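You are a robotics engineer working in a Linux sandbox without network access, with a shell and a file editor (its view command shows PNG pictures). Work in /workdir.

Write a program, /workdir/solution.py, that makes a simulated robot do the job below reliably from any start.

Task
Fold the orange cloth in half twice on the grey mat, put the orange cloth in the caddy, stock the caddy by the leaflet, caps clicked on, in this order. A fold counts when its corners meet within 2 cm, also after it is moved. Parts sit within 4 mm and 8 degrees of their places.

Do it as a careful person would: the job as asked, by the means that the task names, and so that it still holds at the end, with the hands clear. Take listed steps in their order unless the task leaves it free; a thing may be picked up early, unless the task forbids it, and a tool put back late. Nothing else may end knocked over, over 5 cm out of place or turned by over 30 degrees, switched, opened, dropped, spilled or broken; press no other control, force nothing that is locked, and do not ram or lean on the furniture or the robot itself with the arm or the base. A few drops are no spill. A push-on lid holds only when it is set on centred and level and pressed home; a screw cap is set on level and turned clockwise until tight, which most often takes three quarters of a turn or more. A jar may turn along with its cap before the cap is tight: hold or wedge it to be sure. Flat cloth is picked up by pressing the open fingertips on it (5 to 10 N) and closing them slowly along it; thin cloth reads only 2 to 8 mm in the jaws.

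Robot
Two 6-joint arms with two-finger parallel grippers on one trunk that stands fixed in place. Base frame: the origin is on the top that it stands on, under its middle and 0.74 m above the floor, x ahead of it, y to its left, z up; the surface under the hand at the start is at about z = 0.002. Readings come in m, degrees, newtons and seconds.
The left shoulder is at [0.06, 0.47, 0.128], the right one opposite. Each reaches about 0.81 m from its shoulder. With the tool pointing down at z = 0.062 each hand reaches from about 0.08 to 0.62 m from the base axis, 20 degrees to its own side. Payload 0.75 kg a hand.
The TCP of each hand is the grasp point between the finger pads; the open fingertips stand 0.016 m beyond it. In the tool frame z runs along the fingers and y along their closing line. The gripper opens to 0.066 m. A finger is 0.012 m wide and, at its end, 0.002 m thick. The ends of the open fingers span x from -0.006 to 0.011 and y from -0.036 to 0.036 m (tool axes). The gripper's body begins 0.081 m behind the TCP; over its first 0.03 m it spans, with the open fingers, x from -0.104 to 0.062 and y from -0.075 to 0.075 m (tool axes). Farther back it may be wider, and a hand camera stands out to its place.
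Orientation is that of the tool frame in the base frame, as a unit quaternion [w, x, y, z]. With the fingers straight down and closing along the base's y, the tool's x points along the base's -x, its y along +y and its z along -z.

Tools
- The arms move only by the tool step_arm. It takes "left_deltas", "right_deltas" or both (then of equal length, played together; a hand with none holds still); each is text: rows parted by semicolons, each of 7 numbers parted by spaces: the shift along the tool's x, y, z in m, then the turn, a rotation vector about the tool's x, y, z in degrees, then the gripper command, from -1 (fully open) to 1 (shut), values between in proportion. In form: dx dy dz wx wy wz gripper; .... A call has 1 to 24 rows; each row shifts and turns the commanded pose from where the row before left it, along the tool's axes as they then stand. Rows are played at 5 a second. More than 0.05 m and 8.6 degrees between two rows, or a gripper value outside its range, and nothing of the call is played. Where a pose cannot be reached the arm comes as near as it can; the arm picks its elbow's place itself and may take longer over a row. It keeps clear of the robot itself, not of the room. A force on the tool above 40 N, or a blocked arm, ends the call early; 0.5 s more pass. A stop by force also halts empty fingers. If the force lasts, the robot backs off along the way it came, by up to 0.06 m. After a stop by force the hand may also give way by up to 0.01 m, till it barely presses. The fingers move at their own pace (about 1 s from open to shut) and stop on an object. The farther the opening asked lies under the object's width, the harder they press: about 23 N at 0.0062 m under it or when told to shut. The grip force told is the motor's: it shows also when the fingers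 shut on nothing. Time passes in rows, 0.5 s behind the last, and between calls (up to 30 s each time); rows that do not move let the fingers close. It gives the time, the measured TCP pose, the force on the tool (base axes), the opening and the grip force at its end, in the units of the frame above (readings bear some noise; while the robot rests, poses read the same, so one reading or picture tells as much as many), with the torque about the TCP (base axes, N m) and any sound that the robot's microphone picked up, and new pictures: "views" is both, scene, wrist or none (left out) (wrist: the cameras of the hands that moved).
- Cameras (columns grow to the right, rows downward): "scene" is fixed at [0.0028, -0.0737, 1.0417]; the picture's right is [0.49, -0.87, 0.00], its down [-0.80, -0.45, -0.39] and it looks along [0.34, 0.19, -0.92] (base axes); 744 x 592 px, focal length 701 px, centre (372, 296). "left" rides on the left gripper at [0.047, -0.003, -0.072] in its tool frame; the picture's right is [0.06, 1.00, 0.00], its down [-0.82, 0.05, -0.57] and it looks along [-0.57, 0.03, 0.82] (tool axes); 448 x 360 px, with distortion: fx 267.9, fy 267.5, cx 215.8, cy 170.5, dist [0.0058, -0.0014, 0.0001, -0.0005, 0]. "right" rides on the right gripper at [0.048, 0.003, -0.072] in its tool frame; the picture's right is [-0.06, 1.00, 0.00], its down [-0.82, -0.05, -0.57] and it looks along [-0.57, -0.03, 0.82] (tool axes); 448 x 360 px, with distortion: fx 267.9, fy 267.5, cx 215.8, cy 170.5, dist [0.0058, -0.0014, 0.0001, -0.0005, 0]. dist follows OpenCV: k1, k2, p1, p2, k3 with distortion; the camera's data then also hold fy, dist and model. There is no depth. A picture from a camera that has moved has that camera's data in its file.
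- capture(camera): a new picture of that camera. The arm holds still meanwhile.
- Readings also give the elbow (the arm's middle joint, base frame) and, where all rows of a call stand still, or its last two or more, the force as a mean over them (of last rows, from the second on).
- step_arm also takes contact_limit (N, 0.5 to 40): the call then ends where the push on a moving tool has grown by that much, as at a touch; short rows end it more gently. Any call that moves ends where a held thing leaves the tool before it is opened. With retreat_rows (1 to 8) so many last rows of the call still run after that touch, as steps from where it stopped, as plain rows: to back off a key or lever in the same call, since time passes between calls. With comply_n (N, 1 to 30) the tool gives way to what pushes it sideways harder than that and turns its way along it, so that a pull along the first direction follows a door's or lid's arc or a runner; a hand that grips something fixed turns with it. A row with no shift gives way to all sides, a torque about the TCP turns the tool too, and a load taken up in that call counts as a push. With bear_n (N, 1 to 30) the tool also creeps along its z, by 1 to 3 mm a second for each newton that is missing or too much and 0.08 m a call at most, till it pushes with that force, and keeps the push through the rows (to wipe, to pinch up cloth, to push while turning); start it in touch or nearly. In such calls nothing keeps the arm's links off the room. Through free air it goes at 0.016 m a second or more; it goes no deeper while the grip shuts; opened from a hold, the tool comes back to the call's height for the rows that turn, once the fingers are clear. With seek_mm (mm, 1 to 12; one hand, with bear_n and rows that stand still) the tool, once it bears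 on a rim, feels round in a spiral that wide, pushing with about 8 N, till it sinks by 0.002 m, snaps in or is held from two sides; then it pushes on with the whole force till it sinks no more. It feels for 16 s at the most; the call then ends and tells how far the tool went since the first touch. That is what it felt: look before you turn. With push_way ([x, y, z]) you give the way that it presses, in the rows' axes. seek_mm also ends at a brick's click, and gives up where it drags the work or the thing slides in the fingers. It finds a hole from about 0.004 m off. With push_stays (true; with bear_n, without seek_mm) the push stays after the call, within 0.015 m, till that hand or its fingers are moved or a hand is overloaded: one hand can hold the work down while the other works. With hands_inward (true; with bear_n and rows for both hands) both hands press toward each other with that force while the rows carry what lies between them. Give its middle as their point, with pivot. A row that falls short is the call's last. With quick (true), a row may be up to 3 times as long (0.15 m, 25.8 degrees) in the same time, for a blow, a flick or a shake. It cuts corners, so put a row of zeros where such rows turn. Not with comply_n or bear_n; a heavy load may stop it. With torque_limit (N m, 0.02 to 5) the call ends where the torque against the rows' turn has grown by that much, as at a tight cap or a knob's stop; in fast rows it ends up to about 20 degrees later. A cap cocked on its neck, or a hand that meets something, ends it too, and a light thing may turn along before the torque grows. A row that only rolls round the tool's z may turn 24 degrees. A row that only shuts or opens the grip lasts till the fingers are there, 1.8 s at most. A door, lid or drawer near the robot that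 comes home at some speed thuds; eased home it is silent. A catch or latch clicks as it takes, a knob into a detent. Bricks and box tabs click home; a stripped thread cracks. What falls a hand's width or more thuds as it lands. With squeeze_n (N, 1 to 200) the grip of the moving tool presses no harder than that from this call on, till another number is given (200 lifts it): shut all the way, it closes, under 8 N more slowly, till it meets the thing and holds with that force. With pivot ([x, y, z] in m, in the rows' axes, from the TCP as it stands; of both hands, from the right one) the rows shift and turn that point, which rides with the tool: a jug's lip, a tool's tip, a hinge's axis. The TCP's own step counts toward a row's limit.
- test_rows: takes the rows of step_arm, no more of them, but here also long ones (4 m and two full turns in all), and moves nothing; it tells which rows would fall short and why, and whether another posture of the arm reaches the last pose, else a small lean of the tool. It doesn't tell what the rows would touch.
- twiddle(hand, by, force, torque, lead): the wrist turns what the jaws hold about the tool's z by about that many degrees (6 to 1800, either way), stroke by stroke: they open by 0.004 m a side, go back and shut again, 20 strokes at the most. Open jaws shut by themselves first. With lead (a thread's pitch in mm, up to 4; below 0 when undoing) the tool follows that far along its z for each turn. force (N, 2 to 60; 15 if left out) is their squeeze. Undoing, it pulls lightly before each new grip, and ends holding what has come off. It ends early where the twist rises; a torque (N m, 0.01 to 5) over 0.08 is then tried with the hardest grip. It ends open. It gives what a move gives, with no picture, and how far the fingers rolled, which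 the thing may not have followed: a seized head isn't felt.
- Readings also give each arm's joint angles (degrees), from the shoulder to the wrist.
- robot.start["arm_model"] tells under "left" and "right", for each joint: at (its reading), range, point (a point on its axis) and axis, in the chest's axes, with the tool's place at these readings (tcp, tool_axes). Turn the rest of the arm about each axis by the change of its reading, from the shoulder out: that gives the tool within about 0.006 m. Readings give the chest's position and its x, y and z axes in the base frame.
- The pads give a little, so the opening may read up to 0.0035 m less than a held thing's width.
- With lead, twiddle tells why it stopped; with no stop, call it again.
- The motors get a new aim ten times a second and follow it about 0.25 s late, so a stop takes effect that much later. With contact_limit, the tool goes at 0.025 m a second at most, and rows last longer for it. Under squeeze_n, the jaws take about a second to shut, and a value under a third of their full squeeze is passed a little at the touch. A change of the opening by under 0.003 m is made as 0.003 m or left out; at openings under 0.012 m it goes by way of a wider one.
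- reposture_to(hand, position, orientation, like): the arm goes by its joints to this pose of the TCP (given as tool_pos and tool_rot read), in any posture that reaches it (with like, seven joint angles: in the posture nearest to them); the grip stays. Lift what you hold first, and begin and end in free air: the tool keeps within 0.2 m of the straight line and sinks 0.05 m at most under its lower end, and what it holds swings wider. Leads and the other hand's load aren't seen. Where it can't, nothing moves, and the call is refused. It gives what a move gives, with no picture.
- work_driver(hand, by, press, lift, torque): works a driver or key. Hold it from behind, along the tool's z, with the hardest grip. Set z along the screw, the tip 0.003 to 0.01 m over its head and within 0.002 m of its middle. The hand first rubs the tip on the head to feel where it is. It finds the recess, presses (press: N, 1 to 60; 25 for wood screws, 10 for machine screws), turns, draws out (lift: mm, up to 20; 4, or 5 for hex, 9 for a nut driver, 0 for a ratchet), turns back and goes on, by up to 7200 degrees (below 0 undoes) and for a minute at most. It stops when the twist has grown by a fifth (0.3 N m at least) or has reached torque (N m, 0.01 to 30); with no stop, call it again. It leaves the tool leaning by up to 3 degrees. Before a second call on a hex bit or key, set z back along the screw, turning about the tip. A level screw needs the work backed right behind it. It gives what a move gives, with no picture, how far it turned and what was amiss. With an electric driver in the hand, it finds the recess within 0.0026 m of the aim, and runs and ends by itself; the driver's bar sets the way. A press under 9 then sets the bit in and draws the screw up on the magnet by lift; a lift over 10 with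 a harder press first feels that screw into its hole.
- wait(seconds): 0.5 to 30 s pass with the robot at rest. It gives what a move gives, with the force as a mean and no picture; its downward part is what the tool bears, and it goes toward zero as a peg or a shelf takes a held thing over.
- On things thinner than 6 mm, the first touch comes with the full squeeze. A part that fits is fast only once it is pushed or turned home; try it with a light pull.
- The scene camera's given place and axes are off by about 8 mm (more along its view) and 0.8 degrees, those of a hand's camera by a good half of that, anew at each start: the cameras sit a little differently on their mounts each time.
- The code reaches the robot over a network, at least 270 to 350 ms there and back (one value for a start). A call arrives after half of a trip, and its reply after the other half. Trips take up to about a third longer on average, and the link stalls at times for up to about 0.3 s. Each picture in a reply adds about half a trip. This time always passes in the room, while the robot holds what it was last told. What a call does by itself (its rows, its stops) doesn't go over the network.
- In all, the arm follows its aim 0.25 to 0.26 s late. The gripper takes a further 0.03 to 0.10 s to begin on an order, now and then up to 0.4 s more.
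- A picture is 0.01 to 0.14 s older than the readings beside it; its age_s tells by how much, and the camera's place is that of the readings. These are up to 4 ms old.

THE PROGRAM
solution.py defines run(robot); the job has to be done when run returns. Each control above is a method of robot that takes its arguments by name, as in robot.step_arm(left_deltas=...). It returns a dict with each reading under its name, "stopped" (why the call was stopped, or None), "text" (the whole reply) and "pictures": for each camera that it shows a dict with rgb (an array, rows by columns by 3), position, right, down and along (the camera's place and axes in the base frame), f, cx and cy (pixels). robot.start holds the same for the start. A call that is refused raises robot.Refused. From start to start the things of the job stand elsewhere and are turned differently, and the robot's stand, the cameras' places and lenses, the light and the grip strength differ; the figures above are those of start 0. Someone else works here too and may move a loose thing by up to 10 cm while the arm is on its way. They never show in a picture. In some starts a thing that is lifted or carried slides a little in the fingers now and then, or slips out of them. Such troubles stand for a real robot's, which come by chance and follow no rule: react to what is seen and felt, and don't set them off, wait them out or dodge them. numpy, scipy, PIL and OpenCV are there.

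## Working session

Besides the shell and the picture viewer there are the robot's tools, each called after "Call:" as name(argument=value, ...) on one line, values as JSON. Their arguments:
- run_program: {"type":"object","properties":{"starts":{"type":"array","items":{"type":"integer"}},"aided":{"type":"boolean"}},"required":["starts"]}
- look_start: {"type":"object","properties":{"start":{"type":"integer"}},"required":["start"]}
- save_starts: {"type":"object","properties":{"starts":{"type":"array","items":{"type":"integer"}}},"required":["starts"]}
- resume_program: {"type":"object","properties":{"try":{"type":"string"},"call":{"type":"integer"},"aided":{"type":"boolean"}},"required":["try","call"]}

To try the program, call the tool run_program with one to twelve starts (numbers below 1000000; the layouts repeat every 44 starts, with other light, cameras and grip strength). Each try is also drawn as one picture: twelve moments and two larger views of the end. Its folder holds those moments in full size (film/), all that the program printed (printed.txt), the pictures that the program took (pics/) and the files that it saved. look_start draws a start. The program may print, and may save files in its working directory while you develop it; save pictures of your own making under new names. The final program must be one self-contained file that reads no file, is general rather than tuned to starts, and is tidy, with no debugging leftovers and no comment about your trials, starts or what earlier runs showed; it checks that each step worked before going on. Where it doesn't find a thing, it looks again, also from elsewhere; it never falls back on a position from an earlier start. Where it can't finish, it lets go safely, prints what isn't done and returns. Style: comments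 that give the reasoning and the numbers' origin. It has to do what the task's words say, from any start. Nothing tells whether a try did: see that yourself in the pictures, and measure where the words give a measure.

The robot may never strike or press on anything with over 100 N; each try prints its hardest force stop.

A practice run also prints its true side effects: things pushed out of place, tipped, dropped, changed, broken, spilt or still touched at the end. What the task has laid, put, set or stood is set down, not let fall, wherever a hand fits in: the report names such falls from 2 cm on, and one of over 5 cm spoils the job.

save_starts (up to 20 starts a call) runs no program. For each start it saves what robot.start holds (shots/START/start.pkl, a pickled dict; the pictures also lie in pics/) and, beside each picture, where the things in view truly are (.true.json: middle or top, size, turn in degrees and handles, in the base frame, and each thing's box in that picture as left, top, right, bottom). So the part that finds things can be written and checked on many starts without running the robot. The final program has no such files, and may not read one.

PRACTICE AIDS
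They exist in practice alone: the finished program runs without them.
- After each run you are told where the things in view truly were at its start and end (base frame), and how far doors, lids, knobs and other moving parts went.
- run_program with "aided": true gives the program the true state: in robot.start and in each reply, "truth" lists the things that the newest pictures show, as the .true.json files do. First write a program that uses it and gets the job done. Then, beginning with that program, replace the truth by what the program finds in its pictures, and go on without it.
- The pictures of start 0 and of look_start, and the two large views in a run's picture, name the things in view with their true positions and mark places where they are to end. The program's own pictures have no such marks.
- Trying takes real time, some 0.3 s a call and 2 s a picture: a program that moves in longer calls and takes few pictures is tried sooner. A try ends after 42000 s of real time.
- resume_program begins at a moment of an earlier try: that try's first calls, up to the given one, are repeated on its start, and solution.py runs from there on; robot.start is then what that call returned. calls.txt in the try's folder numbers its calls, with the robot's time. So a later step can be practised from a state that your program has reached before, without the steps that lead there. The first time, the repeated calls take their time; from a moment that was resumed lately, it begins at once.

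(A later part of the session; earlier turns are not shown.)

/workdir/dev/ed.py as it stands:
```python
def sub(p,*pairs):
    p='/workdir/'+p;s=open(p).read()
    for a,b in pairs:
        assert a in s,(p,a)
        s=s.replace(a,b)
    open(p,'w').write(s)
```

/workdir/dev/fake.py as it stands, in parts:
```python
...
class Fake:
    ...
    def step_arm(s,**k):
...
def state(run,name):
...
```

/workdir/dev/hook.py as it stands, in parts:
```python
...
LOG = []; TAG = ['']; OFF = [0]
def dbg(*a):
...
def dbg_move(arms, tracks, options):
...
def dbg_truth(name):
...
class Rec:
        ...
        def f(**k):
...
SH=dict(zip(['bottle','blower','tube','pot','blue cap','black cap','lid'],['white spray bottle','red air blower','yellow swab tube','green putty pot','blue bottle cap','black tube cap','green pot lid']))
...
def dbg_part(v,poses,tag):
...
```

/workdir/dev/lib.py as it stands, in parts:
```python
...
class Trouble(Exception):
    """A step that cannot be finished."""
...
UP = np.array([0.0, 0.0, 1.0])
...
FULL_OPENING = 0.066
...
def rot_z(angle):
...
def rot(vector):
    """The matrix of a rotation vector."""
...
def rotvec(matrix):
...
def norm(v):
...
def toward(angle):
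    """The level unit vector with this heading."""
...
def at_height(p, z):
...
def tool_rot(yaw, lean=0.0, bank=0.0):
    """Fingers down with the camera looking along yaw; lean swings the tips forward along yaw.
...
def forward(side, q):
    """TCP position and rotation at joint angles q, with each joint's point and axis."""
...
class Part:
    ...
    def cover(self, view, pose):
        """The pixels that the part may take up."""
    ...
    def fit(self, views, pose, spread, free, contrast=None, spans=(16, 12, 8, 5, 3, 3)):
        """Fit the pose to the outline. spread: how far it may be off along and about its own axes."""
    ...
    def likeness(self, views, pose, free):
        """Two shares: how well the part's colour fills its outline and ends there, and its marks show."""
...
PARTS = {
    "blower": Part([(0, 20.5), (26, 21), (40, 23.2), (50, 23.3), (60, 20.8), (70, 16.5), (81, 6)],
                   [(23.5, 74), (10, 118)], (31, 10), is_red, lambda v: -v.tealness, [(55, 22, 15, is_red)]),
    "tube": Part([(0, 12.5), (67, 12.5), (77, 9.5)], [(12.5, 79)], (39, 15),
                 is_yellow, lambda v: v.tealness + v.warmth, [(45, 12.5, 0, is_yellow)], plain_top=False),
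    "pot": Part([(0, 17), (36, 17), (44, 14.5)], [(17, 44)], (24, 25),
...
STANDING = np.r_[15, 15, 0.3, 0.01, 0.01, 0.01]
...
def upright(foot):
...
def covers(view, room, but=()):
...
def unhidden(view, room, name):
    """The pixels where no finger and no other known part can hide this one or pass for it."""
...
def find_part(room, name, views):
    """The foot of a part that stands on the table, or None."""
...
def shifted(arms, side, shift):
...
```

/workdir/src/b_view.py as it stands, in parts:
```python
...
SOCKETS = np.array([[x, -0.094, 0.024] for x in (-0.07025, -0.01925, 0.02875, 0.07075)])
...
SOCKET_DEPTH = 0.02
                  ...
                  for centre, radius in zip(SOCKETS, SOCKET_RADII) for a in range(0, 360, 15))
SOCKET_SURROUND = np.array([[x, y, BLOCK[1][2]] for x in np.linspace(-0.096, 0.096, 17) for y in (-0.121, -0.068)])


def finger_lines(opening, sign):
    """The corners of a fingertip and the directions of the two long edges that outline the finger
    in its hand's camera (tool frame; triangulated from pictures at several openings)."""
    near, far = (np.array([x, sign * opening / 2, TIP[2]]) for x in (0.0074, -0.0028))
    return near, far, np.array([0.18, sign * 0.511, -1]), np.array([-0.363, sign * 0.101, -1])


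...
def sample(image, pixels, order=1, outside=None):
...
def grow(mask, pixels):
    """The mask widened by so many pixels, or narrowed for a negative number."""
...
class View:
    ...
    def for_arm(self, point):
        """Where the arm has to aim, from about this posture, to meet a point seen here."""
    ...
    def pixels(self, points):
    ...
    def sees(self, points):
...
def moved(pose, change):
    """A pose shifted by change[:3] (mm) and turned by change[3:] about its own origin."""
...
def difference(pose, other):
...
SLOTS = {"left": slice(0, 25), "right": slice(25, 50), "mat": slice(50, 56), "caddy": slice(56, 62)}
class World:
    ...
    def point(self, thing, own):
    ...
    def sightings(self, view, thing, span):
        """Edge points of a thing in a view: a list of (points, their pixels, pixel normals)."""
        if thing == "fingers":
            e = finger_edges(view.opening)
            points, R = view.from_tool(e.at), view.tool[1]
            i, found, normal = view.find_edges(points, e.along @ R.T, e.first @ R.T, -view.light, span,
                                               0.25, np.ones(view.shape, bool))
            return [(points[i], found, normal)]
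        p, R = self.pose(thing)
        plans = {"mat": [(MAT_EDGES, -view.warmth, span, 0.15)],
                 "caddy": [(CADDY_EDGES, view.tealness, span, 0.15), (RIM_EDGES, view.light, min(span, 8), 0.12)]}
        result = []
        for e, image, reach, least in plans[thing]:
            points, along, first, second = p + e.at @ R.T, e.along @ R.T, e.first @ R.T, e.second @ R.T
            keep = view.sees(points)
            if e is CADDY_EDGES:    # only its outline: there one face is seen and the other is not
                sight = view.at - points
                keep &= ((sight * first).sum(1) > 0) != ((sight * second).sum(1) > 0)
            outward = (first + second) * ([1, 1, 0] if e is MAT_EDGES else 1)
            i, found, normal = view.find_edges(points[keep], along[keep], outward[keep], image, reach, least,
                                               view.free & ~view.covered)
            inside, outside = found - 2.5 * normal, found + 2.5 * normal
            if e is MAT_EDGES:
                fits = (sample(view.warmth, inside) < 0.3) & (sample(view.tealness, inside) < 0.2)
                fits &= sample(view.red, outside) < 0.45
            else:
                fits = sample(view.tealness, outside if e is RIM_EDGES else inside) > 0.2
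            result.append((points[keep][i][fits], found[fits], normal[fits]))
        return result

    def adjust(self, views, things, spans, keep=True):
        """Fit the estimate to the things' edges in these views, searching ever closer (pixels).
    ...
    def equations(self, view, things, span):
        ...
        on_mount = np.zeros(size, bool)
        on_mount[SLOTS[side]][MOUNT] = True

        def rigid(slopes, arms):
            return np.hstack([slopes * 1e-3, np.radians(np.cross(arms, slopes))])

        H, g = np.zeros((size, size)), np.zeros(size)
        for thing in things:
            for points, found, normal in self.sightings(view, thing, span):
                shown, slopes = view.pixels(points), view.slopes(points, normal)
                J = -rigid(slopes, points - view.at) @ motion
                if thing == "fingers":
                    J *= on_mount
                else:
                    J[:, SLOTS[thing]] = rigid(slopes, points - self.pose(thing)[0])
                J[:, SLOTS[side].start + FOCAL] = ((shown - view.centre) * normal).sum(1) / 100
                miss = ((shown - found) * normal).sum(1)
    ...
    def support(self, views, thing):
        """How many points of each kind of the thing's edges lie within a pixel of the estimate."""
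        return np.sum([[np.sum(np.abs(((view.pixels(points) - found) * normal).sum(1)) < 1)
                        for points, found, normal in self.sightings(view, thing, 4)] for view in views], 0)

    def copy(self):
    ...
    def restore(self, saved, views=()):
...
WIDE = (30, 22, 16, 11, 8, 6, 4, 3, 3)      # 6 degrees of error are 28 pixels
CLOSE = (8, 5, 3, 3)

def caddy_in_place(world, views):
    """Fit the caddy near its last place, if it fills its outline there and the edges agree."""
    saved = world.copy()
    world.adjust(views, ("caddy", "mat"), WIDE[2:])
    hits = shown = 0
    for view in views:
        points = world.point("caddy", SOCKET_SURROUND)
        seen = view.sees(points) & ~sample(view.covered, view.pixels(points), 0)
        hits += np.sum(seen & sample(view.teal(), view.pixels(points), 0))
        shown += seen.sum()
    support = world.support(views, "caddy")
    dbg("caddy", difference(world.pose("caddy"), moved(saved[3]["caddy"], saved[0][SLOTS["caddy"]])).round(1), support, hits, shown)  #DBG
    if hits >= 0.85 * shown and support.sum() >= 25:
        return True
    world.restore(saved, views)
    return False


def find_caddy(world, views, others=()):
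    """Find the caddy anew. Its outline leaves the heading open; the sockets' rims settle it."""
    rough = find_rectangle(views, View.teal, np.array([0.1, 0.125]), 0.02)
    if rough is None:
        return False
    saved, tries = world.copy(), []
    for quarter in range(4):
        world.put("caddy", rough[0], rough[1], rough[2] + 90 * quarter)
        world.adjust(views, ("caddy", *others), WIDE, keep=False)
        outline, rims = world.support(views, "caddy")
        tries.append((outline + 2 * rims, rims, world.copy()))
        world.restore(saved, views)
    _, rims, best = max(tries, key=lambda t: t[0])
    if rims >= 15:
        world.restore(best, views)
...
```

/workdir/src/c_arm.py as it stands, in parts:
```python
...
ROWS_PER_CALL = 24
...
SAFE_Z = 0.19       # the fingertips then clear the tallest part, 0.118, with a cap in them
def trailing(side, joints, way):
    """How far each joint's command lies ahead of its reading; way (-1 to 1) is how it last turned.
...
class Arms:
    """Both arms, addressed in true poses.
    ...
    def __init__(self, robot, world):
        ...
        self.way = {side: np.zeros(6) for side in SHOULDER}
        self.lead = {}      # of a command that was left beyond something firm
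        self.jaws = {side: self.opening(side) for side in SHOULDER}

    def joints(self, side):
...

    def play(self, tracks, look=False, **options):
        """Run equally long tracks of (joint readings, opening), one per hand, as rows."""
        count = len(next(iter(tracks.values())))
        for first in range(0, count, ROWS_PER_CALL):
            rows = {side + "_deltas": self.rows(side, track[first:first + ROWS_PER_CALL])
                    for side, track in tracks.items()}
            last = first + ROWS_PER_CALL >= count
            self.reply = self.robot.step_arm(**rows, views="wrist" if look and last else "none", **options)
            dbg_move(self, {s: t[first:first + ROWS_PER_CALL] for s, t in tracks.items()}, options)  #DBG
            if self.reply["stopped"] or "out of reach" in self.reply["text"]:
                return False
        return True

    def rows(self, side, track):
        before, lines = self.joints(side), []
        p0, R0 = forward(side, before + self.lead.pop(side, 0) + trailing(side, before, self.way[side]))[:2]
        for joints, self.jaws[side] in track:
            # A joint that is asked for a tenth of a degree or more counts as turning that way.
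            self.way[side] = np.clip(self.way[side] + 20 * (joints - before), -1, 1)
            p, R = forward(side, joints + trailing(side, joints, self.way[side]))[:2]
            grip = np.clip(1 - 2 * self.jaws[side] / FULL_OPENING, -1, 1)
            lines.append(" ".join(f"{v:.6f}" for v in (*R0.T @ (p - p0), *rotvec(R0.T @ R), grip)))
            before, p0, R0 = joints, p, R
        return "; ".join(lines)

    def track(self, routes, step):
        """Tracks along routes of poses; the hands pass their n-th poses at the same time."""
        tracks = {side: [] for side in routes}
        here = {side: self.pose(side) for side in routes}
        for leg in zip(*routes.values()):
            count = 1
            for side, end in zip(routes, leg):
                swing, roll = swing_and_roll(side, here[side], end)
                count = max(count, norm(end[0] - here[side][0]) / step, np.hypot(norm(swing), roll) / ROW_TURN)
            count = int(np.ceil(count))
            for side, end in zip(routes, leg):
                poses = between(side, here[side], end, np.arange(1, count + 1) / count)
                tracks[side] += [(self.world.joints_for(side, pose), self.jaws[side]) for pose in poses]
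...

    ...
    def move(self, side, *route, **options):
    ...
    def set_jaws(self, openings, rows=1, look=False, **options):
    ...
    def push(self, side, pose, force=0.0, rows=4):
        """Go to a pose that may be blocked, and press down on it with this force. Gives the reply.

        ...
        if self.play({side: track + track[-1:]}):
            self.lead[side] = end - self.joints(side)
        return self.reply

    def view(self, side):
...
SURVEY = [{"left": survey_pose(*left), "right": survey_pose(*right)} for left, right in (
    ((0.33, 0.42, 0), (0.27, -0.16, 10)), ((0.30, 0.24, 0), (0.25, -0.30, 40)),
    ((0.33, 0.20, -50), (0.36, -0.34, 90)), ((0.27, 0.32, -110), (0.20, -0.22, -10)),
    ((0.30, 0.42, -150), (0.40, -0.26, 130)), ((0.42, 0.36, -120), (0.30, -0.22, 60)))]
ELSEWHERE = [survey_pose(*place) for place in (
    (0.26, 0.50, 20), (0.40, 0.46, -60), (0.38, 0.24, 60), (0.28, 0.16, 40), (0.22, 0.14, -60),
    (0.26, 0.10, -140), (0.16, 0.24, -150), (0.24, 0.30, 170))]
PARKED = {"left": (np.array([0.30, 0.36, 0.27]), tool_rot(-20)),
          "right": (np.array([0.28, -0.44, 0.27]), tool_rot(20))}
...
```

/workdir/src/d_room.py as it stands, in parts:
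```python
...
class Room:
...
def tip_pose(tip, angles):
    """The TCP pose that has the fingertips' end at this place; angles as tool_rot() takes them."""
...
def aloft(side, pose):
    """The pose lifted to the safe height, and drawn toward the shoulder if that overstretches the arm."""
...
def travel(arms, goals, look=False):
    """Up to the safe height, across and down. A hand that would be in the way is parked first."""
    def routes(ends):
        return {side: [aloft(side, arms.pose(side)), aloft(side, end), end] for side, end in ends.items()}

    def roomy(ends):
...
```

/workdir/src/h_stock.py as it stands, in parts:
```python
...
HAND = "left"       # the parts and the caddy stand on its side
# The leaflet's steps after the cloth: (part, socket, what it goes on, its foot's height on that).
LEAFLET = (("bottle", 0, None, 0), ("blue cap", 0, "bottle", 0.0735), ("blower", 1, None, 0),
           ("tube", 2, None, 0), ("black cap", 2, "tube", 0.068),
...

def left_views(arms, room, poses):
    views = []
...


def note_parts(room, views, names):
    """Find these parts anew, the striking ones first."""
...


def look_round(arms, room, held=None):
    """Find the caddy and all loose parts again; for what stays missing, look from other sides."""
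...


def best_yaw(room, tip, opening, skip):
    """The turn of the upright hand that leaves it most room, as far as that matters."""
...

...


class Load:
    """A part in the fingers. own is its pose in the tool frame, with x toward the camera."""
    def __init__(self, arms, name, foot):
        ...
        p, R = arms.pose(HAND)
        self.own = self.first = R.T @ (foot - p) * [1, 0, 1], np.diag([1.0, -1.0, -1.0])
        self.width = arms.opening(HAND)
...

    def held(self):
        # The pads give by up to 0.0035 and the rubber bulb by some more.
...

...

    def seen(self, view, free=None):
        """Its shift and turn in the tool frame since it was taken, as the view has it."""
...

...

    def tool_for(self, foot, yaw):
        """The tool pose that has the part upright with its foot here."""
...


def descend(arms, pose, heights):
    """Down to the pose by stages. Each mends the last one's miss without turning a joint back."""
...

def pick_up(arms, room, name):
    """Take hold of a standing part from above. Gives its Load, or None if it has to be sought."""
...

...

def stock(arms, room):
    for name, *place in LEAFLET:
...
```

View /workdir/dev/v/a.png

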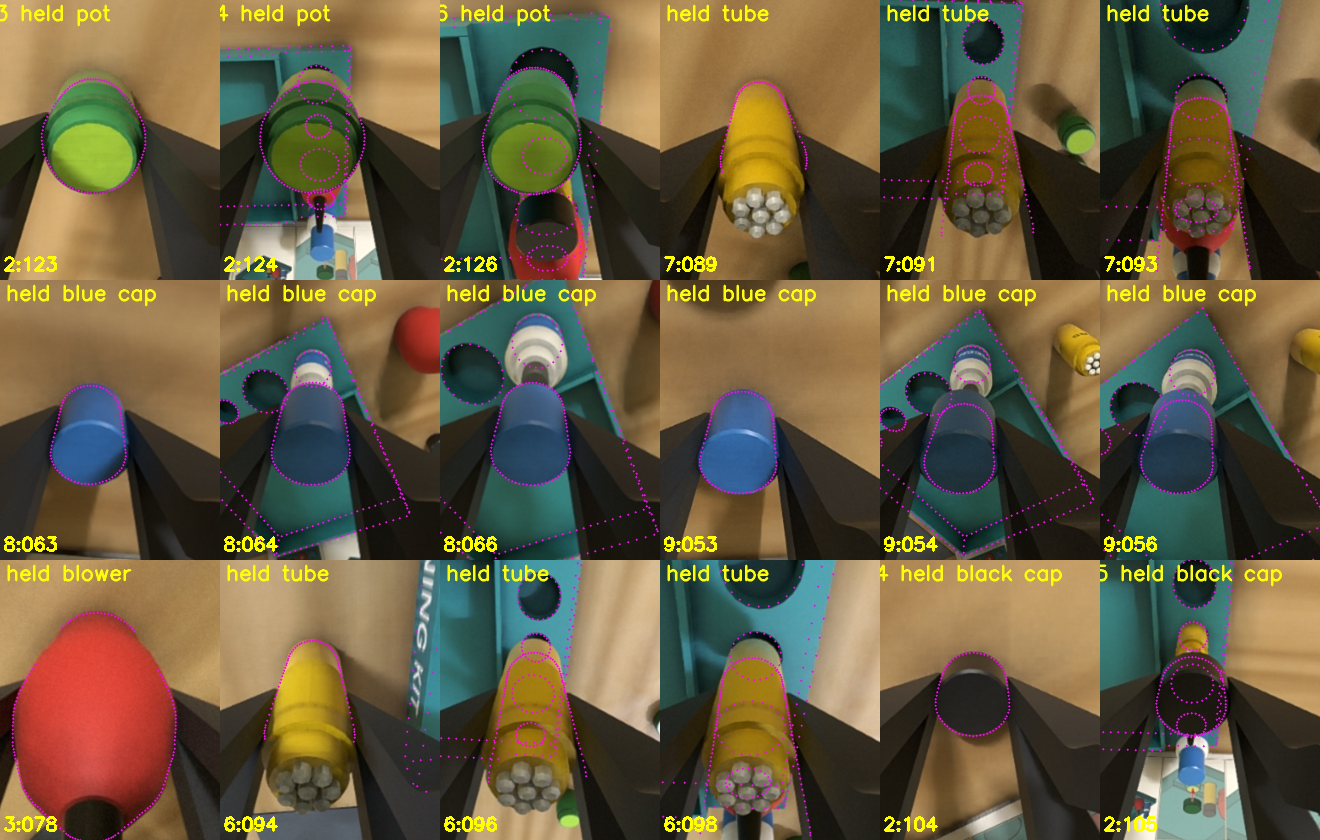

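```bash
cd /workdir; python3 - <<'E'
import sys;sys.path.insert(0,'/workdir/dev')
from ed import sub
s=open('src/c_arm.py').read()
a=s.index('    def play(');b=s.index('    def track(')
s=s[:a]+'''    def play(self, tracks, look=False, **options):
        """Run equally long tracks of (joint readings, opening), one per hand, as rows.

        Says whether they ran to their end.
        """
        steps = [self.steps(side, track) for side, track in tracks.items()]
        rows = []
        for together in zip(*steps):    # a step that is too long for one row is split
            parts = 1 + int(max(max(norm(shift) / 0.049, norm(turn) / 8.5) for shift, turn, _ in together))
            rows += [[" ".join(f"{v:.6f}" for v in (*shift @ rot(turn * k / parts) / parts, *turn / parts, grip))
                      for shift, turn, grip in together] for k in range(parts)]
        for first in range(0, len(rows), ROWS_PER_CALL):
            lines = zip(*rows[first:first + ROWS_PER_CALL])
            last = first + ROWS_PER_CALL >= len(rows)
            self.reply = self.robot.step_arm(**{side + "_deltas": "; ".join(own) for side, own in zip(tracks, lines)},
                                             views="wrist" if look and last else "none", **options)
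            self.snaps += "snap" in self.reply["text"]
            dbg_move(self, {s: t[first:first + ROWS_PER_CALL] or t for s, t in tracks.items()}, options)  #DBG
            if self.reply["stopped"] or "out of reach" in self.reply["text"]:
                return False
        return True

    def steps(self, side, track):
        """(shift, turn, gripper command) from each command of the track to the next."""
        before, steps = self.joints(side), []
        p0, R0 = forward(side, before + self.lead.pop(side, 0) + trailing(side, before, self.way[side]))[:2]
        for joints, self.jaws[side] in track:
            # A joint that is asked for a tenth of a degree or more counts as turning that way.
            self.way[side] = np.clip(self.way[side] + 20 * (joints - before), -1, 1)
            p, R = forward(side, joints + trailing(side, joints, self.way[side]))[:2]
            steps.append((R0.T @ (p - p0), rotvec(R0.T @ R), np.clip(1 - 2 * self.jaws[side] / FULL_OPENING, -1, 1)))
            before, p0, R0 = joints, p, R
        return steps

'''+s[b:]
s=s.replace("        self.lead = {} ","        self.snaps = 0      # heard so far\n        self.lead = {} ")
s=s.replace("with this force. Gives the reply.","with this force.").replace("""            self.lead[side] = end - self.joints(side)
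        return self.reply
""","""            self.lead[side] = end - self.joints(side)
""")
open('src/c_arm.py','w').write(s)

s=open('src/b_view.py').read()
a=s.index('def caddy_in_place(');b=s.index('def find_caddy(')
s=s[:a]+'''def caddy_in_place(world, views, spans=WIDE[2:]):
    """Fit the caddy near its last place; it is there if most of the edges in view bear that out."""
    saved = world.copy()
    world.adjust(views, ("caddy", "mat"), spans)
    met, shown = world.support(views, "caddy").sum(0)
    dbg("caddy", difference(world.pose("caddy"), moved(saved[3]["caddy"], saved[0][SLOTS["caddy"]]))[[0, 1, 5]].round(1), world.support(views, "caddy").tolist())  #DBG
    if met >= max(8, 0.45 * shown):
        return True
    world.restore(saved, views)
    return False


'''+s[b:]
a=s.index('SOCKET_SURROUND');b=s.index('def finger_lines(')
s=s[:a]+'\n\n'+s[b:]
open('src/b_view.py','w').write(s)
sub('src/b_view.py',
("a list of (points, their pixels, pixel normals).","a list of (points, their pixels, pixel normals, how many were sought)."),
("            return [(points[i], found, normal)]","            return [(points[i], found, normal, len(points))]"),
("            keep = view.sees(points)\n","            keep = view.sees(points) & ~sample(view.covered, view.pixels(points), 0)\n"),
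("result.append((points[keep][i][fits], found[fits], normal[fits]))","result.append((points[keep][i][fits], found[fits], normal[fits], keep.sum()))"),
("for points, found, normal in self.sightings(view, thing, span):","for points, found, normal, _ in self.sightings(view, thing, span):"),
('''        """How many points of each kind of the thing's edges lie within a pixel of the estimate."""
        return np.sum([[np.sum(np.abs(((view.pixels(points) - found) * normal).sum(1)) < 1)
                        for points, found, normal in self.sightings(view, thing, 4)] for view in views], 0)''',
'''        """For each kind of the thing's edges: how many points lie within a pixel of the estimate, of how many."""
        return np.sum([[(np.sum(np.abs(((view.pixels(points) - found) * normal).sum(1)) < 1), sought)
                        for points, found, normal, sought in self.sightings(view, thing, 4)] for view in views], 0)'''),
('outline, rims = world.support(views, "caddy")','outline, rims = world.support(views, "caddy")[:, 0]'))

s=open('src/h_stock.py').read()
a=s.index('def left_views');b=s.index('def note_parts')
s=s[:a]+'''def left_view(arms, room, load=None):
    """The hand's picture, with a note of where parts cover it."""
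    view = arms.view(HAND)
    view.covered = covers(view, room, room.feet)
    if load:
        view.covered |= load.part.cover(view, load.pose(view.tool))
    view.covered = grow(view.covered, 3)
    return view


def left_views(arms, room, poses, load=None):
    views = []
    for pose in poses:
        travel(arms, {HAND: pose}, look=True)
        views.append(left_view(arms, room, load))
    return views


'''+s[b:]
a=s.index('def look_round');b=s.index('def best_yaw')
s=s[:a]+'''def look_round(arms, room):
    """Find the caddy and all loose parts again; for what stays missing, look from other sides."""
    loose = [name for name in PARTS if name not in room.stocked]
    arms.jaws[HAND] = FULL_OPENING
    views = seek_caddy(arms, room)
    note_parts(room, views, loose)
    missing = [name for name in loose if name not in room.feet]
    if missing:
        note_parts(room, views + left_views(arms, room, ELSEWHERE), missing)
    dbg("found", {n: (f[:2] * 1e3).round().astype(int).tolist() for n, f in room.feet.items()})  #DBG


def seek_caddy(arms, room, load=None):
    views = []
    for poses in ([pair[HAND] for pair in SURVEY], ELSEWHERE):
        views += left_views(arms, room, poses, load)
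        if caddy_in_place(room.world, views) or find_caddy(room.world, views, ("mat",)):
            return views
    raise Trouble("the caddy was not found")


'''+s[b:]
a=s.index('        self.own = self.first');b=s.index('    def held(')
s=s[:a]+'''        self.own = R.T @ (foot - p) * [1, 0, 1], np.diag([1.0, -1.0, -1.0])
        self.first_view = arms.view(HAND)

'''+s[b:]
a=s.index('    def seen(');b=s.index('    def tool_for(')
s=s[:a]+s[b:]
a=s.index('def pick_up');b=s.index('def stock(')
s=s[:a]+'''def confirm(room, name, view):
    """The foot of a part as this view has it, if it stands about where it is expected, or None."""
    part, free, expected = PARTS[name], [unhidden(view, room, name)], room.parts()[name]
    pose = part.fit([view], upright(expected), STANDING, free)
    dbg("see", name, ((pose[0] - expected) * 1e3).round(1), np.round(part.likeness([view], pose, free)[0], 2)); dbg_part(view, [(name, pose)], "over " + name)  #DBG
    return at_height(pose[0], expected[2]) if part.likeness([view], pose, free)[0] > 0.4 else None


def pick_up(arms, room, name):
    """Take hold of a standing part from above. Gives its Load, or None if it has to be sought."""
    part = PARTS[name]
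    opening = min(2 * part.radius + 0.018, FULL_OPENING)

    def over(height, back=0.0):
        return tip_pose(room.feet[name] - toward(yaw) * back + UP * height, (yaw, 0, 0))

    # Things get moved, so it and the tall parts round it are looked at before the hand goes down.
    yaw = best_yaw(room, room.feet[name] + UP * part.grip, opening, (name,))
    arms.jaws[HAND] = FULL_OPENING
    view, = left_views(arms, room, [over(0.18, 0.04)])
    for other in ("blower", "tube", "pot", "bottle"):
        found = find_part(room, other, [view]) if other in room.feet else None
        if found is not None and norm(found - room.feet[other]) > 0.015:
            return None
    found = confirm(room, name, view)
    if found is None:
        return None
    room.feet[name], arms.jaws[HAND] = found, opening
    if not arms.move(HAND, over(0.15), over(part.height + 0.012), look=True):
        return None
    found = confirm(room, name, arms.view(HAND))
    if found is None:
        return None
    room.feet[name] = found
    if not descend(arms, over(part.grip), (0.008, 0)):
        return None
    arms.set_jaws({HAND: 0}, look=True, squeeze_n=part.squeeze)
    load = Load(arms, name, found)
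    dbg("grip", name, arms.opening(HAND), arms.reply["left_grasp_force"], (load.own[0] * 1e3).round(1)); dbg_held(arms, load)  #DBG
    if not load.held():
        arms.set_jaws({HAND: opening})
        return None
    del room.feet[name]
    return load


def put_in(arms, room, load, socket, under, seat):
    """Set a part in its socket or press a cap on. Says whether it got home, or slipped out."""
    part, world = load.part, room.world
    own = SOCKETS[socket] + UP * (seat - SOCKET_DEPTH)
    rim = PARTS[under].height - seat if under else SOCKET_DEPTH
    opening = 2 * part.radius + 0.01
    for attempt in range(4):
        yaw = best_yaw(room, world.point("caddy", own) + UP * (part.grip + 0.008), opening, (under,))
        p, R = load.tool_for(world.point("caddy", own), yaw)
        view, = left_views(arms, room, [(at_height(p, SAFE_Z), R)], load)
        dbg_held(arms, load)  #DBG
        if not load.held():
            return False
        if not caddy_in_place(world, [view]):
            seek_caddy(arms, room, load)
            continue
        p, R = load.tool_for(world.point("caddy", own), yaw)
        arms.move(HAND, (at_height(p, SAFE_Z), R), (p + UP * (rim + 0.018), R), look=True)
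        if not load.held():
            return False
        view = left_view(arms, room, load)
        caddy_in_place(world, [view], CLOSE)
        aim = view.for_arm(world.point("caddy", own))
        p, R = load.tool_for(aim, yaw)

        def left():
            dbg("at", load.name, ((load.pose(arms.pose(HAND))[0] - aim) * 1e3).round(1), arms.reply["left_contact_force"], arms.reply["stopped"] or "", arms.snaps)  #DBG
            return load.pose(arms.pose(HAND))[0][2] - aim[2]

        descend(arms, (p, R), (rim + 0.009, rim + 0.003))
        left(); dbg_held(arms, load, own)  #DBG
        snaps = arms.snaps
        entry = max(rim - 0.008, 0.002) if not under else 0.006
        arms.push(HAND, (p + UP * entry, R), rows=2 + int((rim - entry) / 0.004))
        if left() > entry + 0.004:
            continue
        if not under:
            arms.push(HAND, (p, R), 3)
            home = left() < 0.004
        else:
            for force in (8, 16, 24, 31):
                if arms.snaps == snaps:
                    arms.push(HAND, (p, R), force, 3)
                    left()  #DBG
            home = arms.snaps > snaps
        if home:
            arms.push(HAND, arms.pose(HAND), rows=2)
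            arms.set_jaws({HAND: opening}, rows=2)
            room.stocked[load.name] = own
            arms.move(HAND, shifted(arms, HAND, UP * (part.height - part.grip + 0.02)), step=0.012)
            return True
    raise Trouble(f"the {load.name} does not go in")


'''+s[b:]
s=s.replace('"bottle", 0.0735','"bottle", 0.072')
open('src/h_stock.py','w').write(s)
sub('src/d_room.py',("""    def routes(ends):
        return {side: [aloft(side, arms.pose(side)), aloft(side, end), end] for side, end in ends.items()}
""","""    def routes(ends):
        return {side: [aloft(side, arms.pose(side)), aloft(side, end), end] for side, end in ends.items()}
"""))
sub('src/c_arm.py',("""            count = 1
            for side, end in zip(routes, leg):""","""            count = 0 if leg is not last else 1
            for side, end in zip(routes, leg):"""),
("""        for leg in zip(*routes.values()):
""","""        *_, last = legs = list(zip(*routes.values()))
        for leg in legs:
"""),("count = int(np.ceil(count))","count = int(np.ceil(count - 1e-3))"),("np.arange(1, count + 1) / count)","np.linspace(0, 1, count + 1)[1:])"))
E
cat >> dev/hook.py <<'E'
def dbg_held(arms,load,own=None):
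    v=arms.view('left');dbg_part(v,[(load.name,load.pose(v.tool))],'held '+load.name)
    if 'truth' not in LOG[0][1]:return
    t=dbg_truth(SH[load.name]);c=dbg_truth('teal cleaning caddy');f=load.pose(arms.pose('left'))[0]
    tp=arms.world.point('caddy',(at_height(np.array(t['centre'])-c['centre'],0))@rot_z(c['yaw']))
    d=(at_height(tp,t['foot_top_z'][0])-f)@arms.pose('left')[1]
    dbg('true',(d*1e3).round(1),t['tilt'],'' if own is None else ('off',((tp-arms.world.point('caddy',own))@arms.pose('left')[1]*1e3)[:2].round(1).tolist()))
E
python3 dev/build.py dev dev/x14.py; cat > dev/t6.py <<'E'
from fake import *
w,i=state('023_start2','survey');log=load('023_start2');r=Fake(log[i][1]);a=Arms(r,w)
travel(a,{'left':PARKED['right'].__class__((np.array([.3,.3,.1]),tool_rot(80)))});print(a.pose('left')[0],r.n)
a.push('left',a.pose('left'),30);a.lead['left']=np.array([0,6,4,0,0,0.]);travel(a,PARKED);print(a.pose('left')[0])
E
cd dev; python3 t6.py
```

```text
[0.2989 0.3007 0.0972] 1
[0.2931 0.3655 0.3165]
```

Call:
run_program(starts=[0,1,4,8,10,11], aided=true)

```text
start 0: the program ran to its end; ended at 196 s after 71 calls; force stops 0; side effects: caddy bottle is still touched; picture: runs/024_start0/film.png
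truly, at the start (base frame, m): orange cloth middle [0.381, -0.173, 0.019], its own corners [[0.276, -0.209, 0.003], [0.348, -0.218, 0.003], [0.462, -0.253, 0.005], [0.412, -0.032, 0.004]], 42% lying open; grey mat top [0.375, -0.195, 0.002], turned -90.0 degrees; caddy top [0.446, 0.15, 0.004], turned -90.0 degrees; white spray bottle middle [0.246, 0.084, 0.048], turned -31.0 degrees; red air blower middle [0.496, 0.309, 0.059], turned -15.0 degrees; yellow swab tube middle [0.184, 0.092, 0.039], turned -4.0 degrees; green putty pot middle [0.306, 0.296, 0.022], turned 154.0 degrees; blue bottle cap middle [0.372, 0.416, 0.015], turned -125.0 degrees; black tube cap middle [0.277, 0.429, 0.009], turned 158.0 degrees; green pot lid middle [0.203, 0.375, 0.008], turned 68.0 degrees; teal cleaning caddy middle [0.415, 0.15, 0.017], turned -90.0 degrees; leaflet middle [0.644, 0.235, 0.133], turned -90.0 degrees
truly, at the end (base frame, m): orange cloth middle [0.381, -0.173, 0.019], its own corners [[0.276, -0.209, 0.003], [0.348, -0.218, 0.003], [0.462, -0.253, 0.005], [0.412, -0.032, 0.004]], 42% lying open; grey mat top [0.375, -0.195, 0.002], turned -90.0 degrees; caddy top [0.446, 0.15, 0.004], turned -90.0 degrees; white spray bottle middle [0.322, 0.219, 0.071], turned -32.0 degrees; red air blower middle [0.496, 0.309, 0.059], turned -15.0 degrees; yellow swab tube middle [0.184, 0.092, 0.039], turned -4.0 degrees; green putty pot middle [0.306, 0.296, 0.022], turned 154.0 degrees; black tube cap middle [0.277, 0.429, 0.009], turned 158.0 degrees; green pot lid middle [0.203, 0.375, 0.008], turned 68.0 degrees; teal cleaning caddy middle [0.415, 0.15, 0.017], turned -90.0 degrees; yellow data lead middle [0.33, -0.503, 0.002]; red data lead middle [0.233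, -0.503, 0.002]; yellow data plug middle [0.306, -0.595, 0.004], turned 90.0 degrees; blue data lead middle [0.427, -0.503, 0.002]; leaflet middle [0.644, 0.235, 0.133], turned -90.0 degrees; yellow data plug middle [0.354, -0.595, 0.004], turned 90.0 degrees
<run_path>.Trouble: the bottle does not go in

start 1: the program ran to its end; ended at 317 s after 145 calls; force stops 0; side effects: none; picture: runs/024_start1/film.png
truly, at the start (base frame, m): orange cloth middle [0.406, -0.093, 0.021], its own corners [[0.305, -0.051, 0.013], [0.358, -0.102, 0.003], [0.484, -0.205, 0.005], [0.478, 0.008, 0.005]], 36% lying open; caddy top [0.422, 0.25, 0.005], turned 178.0 degrees; white spray bottle middle [0.216, 0.284, 0.048], turned -82.0 degrees; red air blower middle [0.239, 0.215, 0.059], turned -22.0 degrees; yellow swab tube middle [0.275, 0.441, 0.039], turned 132.0 degrees; green putty pot middle [0.213, 0.407, 0.022], turned -35.0 degrees; blue bottle cap middle [0.427, 0.448, 0.015], turned 16.0 degrees; black tube cap middle [0.36, 0.459, 0.009], turned 120.0 degrees; green pot lid middle [0.258, 0.507, 0.008], turned -57.0 degrees; blue data plug middle [0.403, -0.445, 0.004], turned 90.0 degrees; yellow data plug middle [0.354, -0.445, 0.004], turned 90.0 degrees; blue data plug middle [0.451, -0.445, 0.004], turned 90.0 degrees; yellow data plug middle [0.306, -0.445, 0.004], turned 90.0 degrees; blue data lead middle [0.427, -0.353, 0.002]; yellow data lead middle [0.33, -0.353, 0.002]; disk test rig middle [0.325, -0.66, 0.056], turned -90.0 degrees
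truly, at the end (base frame, m): orange cloth middle [0.406, -0.093, 0.021], its own corners [[0.305, -0.051, 0.013], [0.358, -0.102, 0.003], [0.484, -0.205, 0.005], [0.478, 0.008, 0.005]], 36% lying open; caddy top [0.421, 0.249, 0.005], turned 178.0 degrees; white spray bottle middle [0.495, 0.373, 0.052], turned -71.0 degrees; red air blower middle [0.443, 0.375, 0.063], turned 19.0 degrees; yellow swab tube middle [0.395, 0.377, 0.043], turned 130.0 degrees; green putty pot middle [0.354, 0.377, 0.026], turned -21.0 degrees; blue bottle cap middle [0.495, 0.373, 0.091], turned 90.0 degrees; black tube cap middle [0.395, 0.377, 0.081], turned 37.0 degrees; green pot lid middle [0.354, 0.378, 0.048], turned -65.0 degrees; teal cleaning caddy middle [0.422, 0.281, 0.018], turned 178.0 degrees; yellow data plug middle [0.306, -0.445, 0.004], turned 90.0 degrees; red data plug middle [0.257, -0.445, 0.004], turned 90.0 degrees; yellow data plug middle [0.354, -0.445, 0.004], turned 90.0 degrees; leaflet middle [0.644, 0.407, 0.133], turned -90.0 degrees; yellow data lead middle [0.33, -0.353, 0.002]; red data lead middle [0.233, -0.353, 0.002]

start 4: the program ran to its end; ended at 332 s after 155 calls; force stops 0; side effects: none; picture: runs/024_start4/film.png
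truly, at the start (base frame, m): orange cloth middle [0.421, -0.167, 0.018], its own corners [[0.313, -0.2, 0.003], [0.39, -0.211, 0.003], [0.505, -0.234, 0.003], [0.436, -0.023, 0.004]], 40% lying open; grey mat top [0.375, -0.145, 0.002], turned -90.0 degrees; caddy top [0.446, 0.2, 0.004], turned -90.0 degrees; white spray bottle middle [0.431, 0.341, 0.048], turned -5.0 degrees; red air blower middle [0.281, 0.462, 0.059], turned -89.0 degrees; yellow swab tube middle [0.182, 0.332, 0.039], turned 141.0 degrees; green putty pot middle [0.23, 0.213, 0.022], turned 122.0 degrees; blue bottle cap middle [0.486, 0.443, 0.015], turned 138.0 degrees; black tube cap middle [0.367, 0.422, 0.009], turned -102.0 degrees; green pot lid middle [0.192, 0.132, 0.008], turned 8.0 degrees; teal cleaning caddy middle [0.415, 0.2, 0.017], turned -90.0 degrees; leaflet middle [0.644, 0.285, 0.133], turned -90.0 degrees
truly, at the end (base frame, m): orange cloth middle [0.421, -0.167, 0.018], its own corners [[0.313, -0.2, 0.003], [0.39, -0.211, 0.003], [0.505, -0.234, 0.003], [0.436, -0.023, 0.004]], 40% lying open; grey mat top [0.375, -0.145, 0.002], turned -90.0 degrees; caddy top [0.446, 0.2, 0.004], turned -90.0 degrees; white spray bottle middle [0.32, 0.271, 0.052], turned 6.0 degrees; red air blower middle [0.321, 0.22, 0.063], turned -141.0 degrees; yellow swab tube middle [0.32, 0.171, 0.043], turned -82.0 degrees; green putty pot middle [0.322, 0.128, 0.026], turned 92.0 degrees; blue bottle cap middle [0.32, 0.271, 0.091], turned 100.0 degrees; black tube cap middle [0.32, 0.171, 0.081], turned 176.0 degrees; green pot lid middle [0.322, 0.128, 0.048], turned -6.0 degrees; teal cleaning caddy middle [0.415, 0.2, 0.017], turned -90.0 degrees; red data lead middle [0.233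, -0.453, 0.002]; yellow data lead middle [0.33, -0.453, 0.002]; red data plug middle [0.257, -0.545, 0.004], turned 90.0 degrees; yellow data plug middle [0.306, -0.545, 0.004], turned 90.0 degrees; red data plug middle [0.209, -0.545, 0.004], turned 90.0 degrees

start 8: the program ran to its end; ended at 563 s after 205 calls; force stops 0; side effects: none; picture: runs/024_start8/film.png
truly, at the start (base frame, m): orange cloth middle [0.424, -0.127, 0.02], its own corners [[0.327, -0.078, 0.004], [0.379, -0.151, 0.003], [0.483, -0.235, 0.007], [0.49, -0.015, 0.004]], 37% lying open; grey mat top [0.375, -0.095, 0.002], turned -90.0 degrees; caddy top [0.446, 0.25, 0.004], turned -90.0 degrees; white spray bottle middle [0.117, 0.15, 0.048], turned 85.0 degrees; red air blower middle [0.337, 0.418, 0.059], turned -103.0 degrees; yellow swab tube middle [0.229, 0.344, 0.039], turned -78.0 degrees; green putty pot middle [0.199, 0.255, 0.022], turned 10.0 degrees; blue bottle cap middle [0.462, 0.497, 0.015], turned -143.0 degrees; black tube cap middle [0.47, 0.409, 0.009], turned 55.0 degrees; green pot lid middle [0.038, 0.28, 0.008], turned 52.0 degrees; teal cleaning caddy middle [0.415, 0.25, 0.017], turned -90.0 degrees; leaflet middle [0.644, 0.335, 0.133], turned -90.0 degrees
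truly, at the end (base frame, m): orange cloth middle [0.424, -0.127, 0.02], its own corners [[0.327, -0.078, 0.004], [0.379, -0.151, 0.003], [0.483, -0.235, 0.007], [0.49, -0.015, 0.004]], 37% lying open; caddy top [0.446, 0.25, 0.004], turned -90.0 degrees; white spray bottle middle [0.322, 0.319, 0.052], turned 137.0 degrees; red air blower middle [0.321, 0.269, 0.063], turned -170.0 degrees; yellow swab tube middle [0.322, 0.22, 0.043], turned 19.0 degrees; green putty pot middle [0.209, 0.299, 0.017], turned -14.0 degrees; blue bottle cap middle [0.322, 0.319, 0.091], turned -168.0 degrees; black tube cap middle [0.322, 0.22, 0.081], turned 23.0 degrees; green pot lid middle [0.038, 0.28, 0.008], turned 52.0 degrees; red data plug middle [0.257, -0.495, 0.004], turned 90.0 degrees; yellow data plug middle [0.306, -0.495, 0.004], turned 90.0 degrees; red data lead middle [0.233, -0.403, 0.002]; yellow data lead middle [0.33, -0.403, 0.002]; yellow data plug middle [0.354, -0.495, 0.004], turned 90.0 degrees; blue data plug middle [0.403, -0.495, 0.004], turned 90.0 degrees; teal cleaning caddy middle [0.415, 0.25, 0.017], turned -90.0 degrees
<run_path>.Trouble: the pot is not in its place

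start 10: the program ran to its end; ended at 407 s after 178 calls; force stops 0; side effects: none; picture: runs/024_start10/film.png
truly, at the start (base frame, m): orange cloth middle [0.404, -0.106, 0.019], its own corners [[0.293, -0.09, 0.003], [0.357, -0.139, 0.003], [0.496, -0.185, 0.005], [0.439, 0.023, 0.004]], 40% lying open; grey mat top [0.375, -0.145, 0.002], turned -90.0 degrees; caddy top [0.446, 0.2, 0.004], turned -90.0 degrees; white spray bottle middle [0.247, 0.122, 0.048], turned -156.0 degrees; red air blower middle [0.387, 0.364, 0.059], turned 163.0 degrees; yellow swab tube middle [0.295, 0.338, 0.039], turned 134.0 degrees; green putty pot middle [0.183, 0.157, 0.022], turned 73.0 degrees; blue bottle cap middle [0.509, 0.375, 0.015], turned 149.0 degrees; black tube cap middle [0.501, 0.456, 0.009], turned 145.0 degrees; green pot lid middle [0.12, 0.289, 0.008], turned -73.0 degrees; teal cleaning caddy middle [0.415, 0.2, 0.017], turned -90.0 degrees; leaflet middle [0.644, 0.285, 0.133], turned -90.0 degrees
truly, at the end (base frame, m): orange cloth middle [0.404, -0.106, 0.019], its own corners [[0.293, -0.09, 0.003], [0.357, -0.139, 0.003], [0.496, -0.185, 0.005], [0.439, 0.023, 0.004]], 40% lying open; grey mat top [0.375, -0.145, 0.002], turned -90.0 degrees; caddy top [0.446, 0.2, 0.004], turned -90.0 degrees; white spray bottle middle [0.322, 0.271, 0.052], turned -138.0 degrees; red air blower middle [0.321, 0.22, 0.063], turned 128.0 degrees; yellow swab tube middle [0.322, 0.172, 0.043], turned -97.0 degrees; green putty pot middle [0.322, 0.129, 0.026], turned 80.0 degrees; blue bottle cap middle [0.322, 0.271, 0.091], turned -109.0 degrees; black tube cap middle [0.322, 0.172, 0.081], turned -152.0 degrees; green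 pot lid middle [0.322, 0.129, 0.048], turned -85.0 degrees; teal cleaning caddy middle [0.415, 0.2, 0.017], turned -90.0 degrees; red data lead middle [0.233, -0.453, 0.002]; yellow data lead middle [0.33, -0.453, 0.002]; red data plug middle [0.257, -0.545, 0.004], turned 90.0 degrees; yellow data plug middle [0.306, -0.545, 0.004], turned 90.0 degrees; yellow data plug middle [0.354, -0.545, 0.004], turned 90.0 degrees

start 11: the program ran to its end; ended at 322 s after 144 calls; force stops 0; side effects: caddy swabs is still touched; caddy swabs cap is still touched; picture: runs/024_start11/film.png
truly, at the start (base frame, m): orange cloth middle [0.409, -0.131, 0.02], its own corners [[0.308, -0.095, 0.003], [0.364, -0.154, 0.003], [0.497, -0.215, 0.004], [0.466, -0.018, 0.004]], 35% lying open; grey mat top [0.375, -0.145, 0.002], turned -90.0 degrees; caddy top [0.446, 0.2, 0.004], turned -90.0 degrees; white spray bottle middle [0.214, 0.332, 0.048], turned -147.0 degrees; red air blower middle [0.145, 0.156, 0.059], turned -89.0 degrees; yellow swab tube middle [0.223, 0.4, 0.039], turned -37.0 degrees; green putty pot middle [0.228, 0.173, 0.022], turned 97.0 degrees; blue bottle cap middle [0.42, 0.369, 0.015], turned -100.0 degrees; black tube cap middle [0.226, 0.266, 0.009], turned -104.0 degrees; green pot lid middle [0.218, 0.099, 0.008], turned 111.0 degrees; teal cleaning caddy middle [0.415, 0.2, 0.017], turned -90.0 degrees; leaflet middle [0.644, 0.285, 0.133], turned -90.0 degrees
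truly, at the end (base frame, m): orange cloth middle [0.409, -0.131, 0.02], its own corners [[0.308, -0.095, 0.003], [0.364, -0.154, 0.003], [0.497, -0.215, 0.004], [0.466, -0.018, 0.004]], 35% lying open; grey mat top [0.375, -0.145, 0.002], turned -90.0 degrees; caddy top [0.446, 0.2, 0.004], turned -90.0 degrees; white spray bottle middle [0.32, 0.271, 0.052], turned -132.0 degrees; red air blower middle [0.32, 0.22, 0.063], turned -64.0 degrees; yellow swab tube middle [0.322, 0.172, 0.042], turned 80.0 degrees; green putty pot middle [0.228, 0.173, 0.022], turned 97.0 degrees; blue bottle cap middle [0.32, 0.271, 0.091], turned -122.0 degrees; black tube cap middle [0.321, 0.175, 0.088], turned -34.0 degrees; green pot lid middle [0.218, 0.099, 0.008], turned 111.0 degrees; teal cleaning caddy middle [0.415, 0.2, 0.017], turned -90.0 degrees; yellow data lead middle [0.33, -0.453, 0.002]; red data lead middle [0.233, -0.453, 0.002]; yellow data plug middle [0.306, -0.545, 0.004], turned 90.0 degrees; red data plug middle [0.257, -0.545, 0.004], turned 90.0 degrees; yellow data plug middle [0.354, -0.545, 0.004], turned 90.0 degrees
<run_path>.Trouble: the black cap does not go in
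```

```bash
cd /workdir; cat > dev/r.sh <<'E'
for d in /workdir/runs/$1*; do echo -n "${d##*/}: "; grep -h 'RESULT\|LOST\|Trouble:\|Error' $d/dbg.txt | sed 's/## RESULT//; s/caddy \[.*//; s/  */ /g; s/\[ /[/; s/ \]/]/' | cut -c1-100 | tr '\n' '|'; echo; done
E
bash dev/r.sh 024; for d in runs/024*; do echo -n "${d##*/}: "; grep -h '^true.*off' $d/dbg.txt | sed 's/true//; s/  */ /g; s/(.off., //; s/\[ /[/; s/ \]/]/' | tr '\n' ' '; echo; done
```

```text
024_start0: <run_path>.Trouble: the bottle does not go in|
024_start1:  bottle [-0.5 -0.5 0.] 0 | blue cap [-0.5 -0.5 0.] 0 | blower [0.5 -0.7 0.] 0 | tube [1.5 1. 0.] 0 | black cap [1.6 -1. -0.] 0 | pot [-0.5 1.4 0.] 0 | lid [0.6 -0.6 0.] 0 |
024_start10: ## LOST bottle held stopped in row 5 (left hand): the held thing left the tool; the commanded pose i| bottle [-0.8 -1. 0.] 0 |## LOST blue cap pick None| blue cap [-0.8 1. 0.] 0 | blower [-0.7 0. 0.] 0 | tube [-0.7 0. 0.] 0 | black cap [-0.7 1. -0.] 0 | pot [-0.7 0. 0.] 0 | lid [0.3 1. 0.] 0 |
024_start11:  bottle [-0.8 0. 0.] 0 | blue cap [-0.8 -1. 0.] 0 | blower [-0.7 -1. 0.] 0 | tube [1.2 0. 0.] 0 |<run_path>.Trouble: the black cap does not go in|
024_start4:  bottle [-0.8 -1. 0.] 0 | blue cap [-0.8 -1. 0.] 0 | blower [-0.7 0. 0.] 0 | tube [0.2 -1. 0.] 0 | black cap [0.2 -1. -0.] 0 | pot [-0.7 -1. 0.] 0 | lid [1.3 1. 0.] 0 |
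024_start8:  bottle [1.3 -1. 0.] 0 | blue cap [1.3 1. 0.] 0 | blower [0.2 0. 0.] 0 | tube [1.2 1. 0.] 0 | black cap [1.2 1. -0.] 0 |## LOST pot held stopped in row 5 (left hand): the held thing left the tool; the commanded pose is n|## LOST pot pick None|## LOST pot pick None|## LOST pot pick None|## LOST pot pick None|<run_path>.Trouble: the pot is not in its place|
024_start0:  [2. 0.2 -0.3] 0 [1.2, -0.2])  [1.2 0.1 1.2] 6 [0.5, 0.5])  [0.6 -0.6 2.5] 11 [0.5, -0.9])  [0.9 -0.5 2.6] 13 [0.5, 0.5]) 
024_start1:  [1.6 -0.4 4.4] 0 [1.4, -0.7])  [-0.9 -1. 0.8] 0 [-0.5, -0.6])  [0. -1. -0.2] 0 [0.2, -1.4])  [0.4 -0.5 0.9] 0 [-0.4, 0.0])  [0.1 -1.5 0.4] 0 [0.8, -1.0])  [-0.2 -1.6 -0.2] 0 [-0.6, -1.4])  [-0.2 -2. -0.2] 0 [-0.2, -2.1]) 
024_start10:  [2. -0.6 -0.2] 0 [1.3, -0.0])  [-0.4 0.6 1.6] 0 [-0.9, 0.4])  [-1.2 0.8 1.8] 5 [-2.2, 0.5])  [-1. 1. 1.1] 0 [-1.4, 1.4])  [0.7 -0.8 3.] 0 [0.3, -1.0])  [-0.4 0.5 1.8] 1 [0.3, -0.5])  [0.6 0.2 -0.] 0 [0.6, 0.4])  [0.4 0.3 -0.5] 0 [0.4, 1.2]) 
024_start11:  [1.3 -0.2 0.5] 0 [1.4, -1.4])  [-0. -0.4 0.9] 0 [-0.2, -0.6])  [1.5 -0.2 4.8] 1 [0.6, 0.4])  [1.6 -0.3 -0.1] 1 [1.3, -1.0])  [0.1 -0.1 0.9] 0 [0.4, 0.0])  [0.9 1.3 -5.8] 13 [0.2, 1.0])  [0.2 1.8 -6.3] 13 [-0.1, 1.9])  [1.3 1.4 -6.6] 11 [1.0, 1.6]) 
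024_start4:  [1. 0.1 1.1] 0 [1.8, 0.8])  [-0.8 -0.3 1.6] 0 [-0.9, 0.1])  [-0.5 -0.1 4.] 6 [-0.1, -0.5])  [0.4 -0.1 0.7] 0 [0.6, 0.4])  [1. 0. 0.] 1 [0.3, -1.0])  [0.7 0.1 1.] 0 [1.5, -0.1])  [0.6 0.1 0.8] 0 [0.2, -1.0])  [0.2 0.5 0.1] 0 [-0.5, 0.9]) 
024_start8:  [1.1 -0.8 0.8] 1 [-0.1, -0.2])  [-1.5 0.1 1.5] 0 [-1.8, 0.5])  [-2. -0.2 4.] 12 [-2.5, -0.5])  [-0.9 -0.8 0.2] 1 [-0.9, 0.5])  [1.8 -0.5 -0.6] 1 [1.2, -1.1])  [0.5 0.9 1.5] 1 [1.7, 1.1]) 
```

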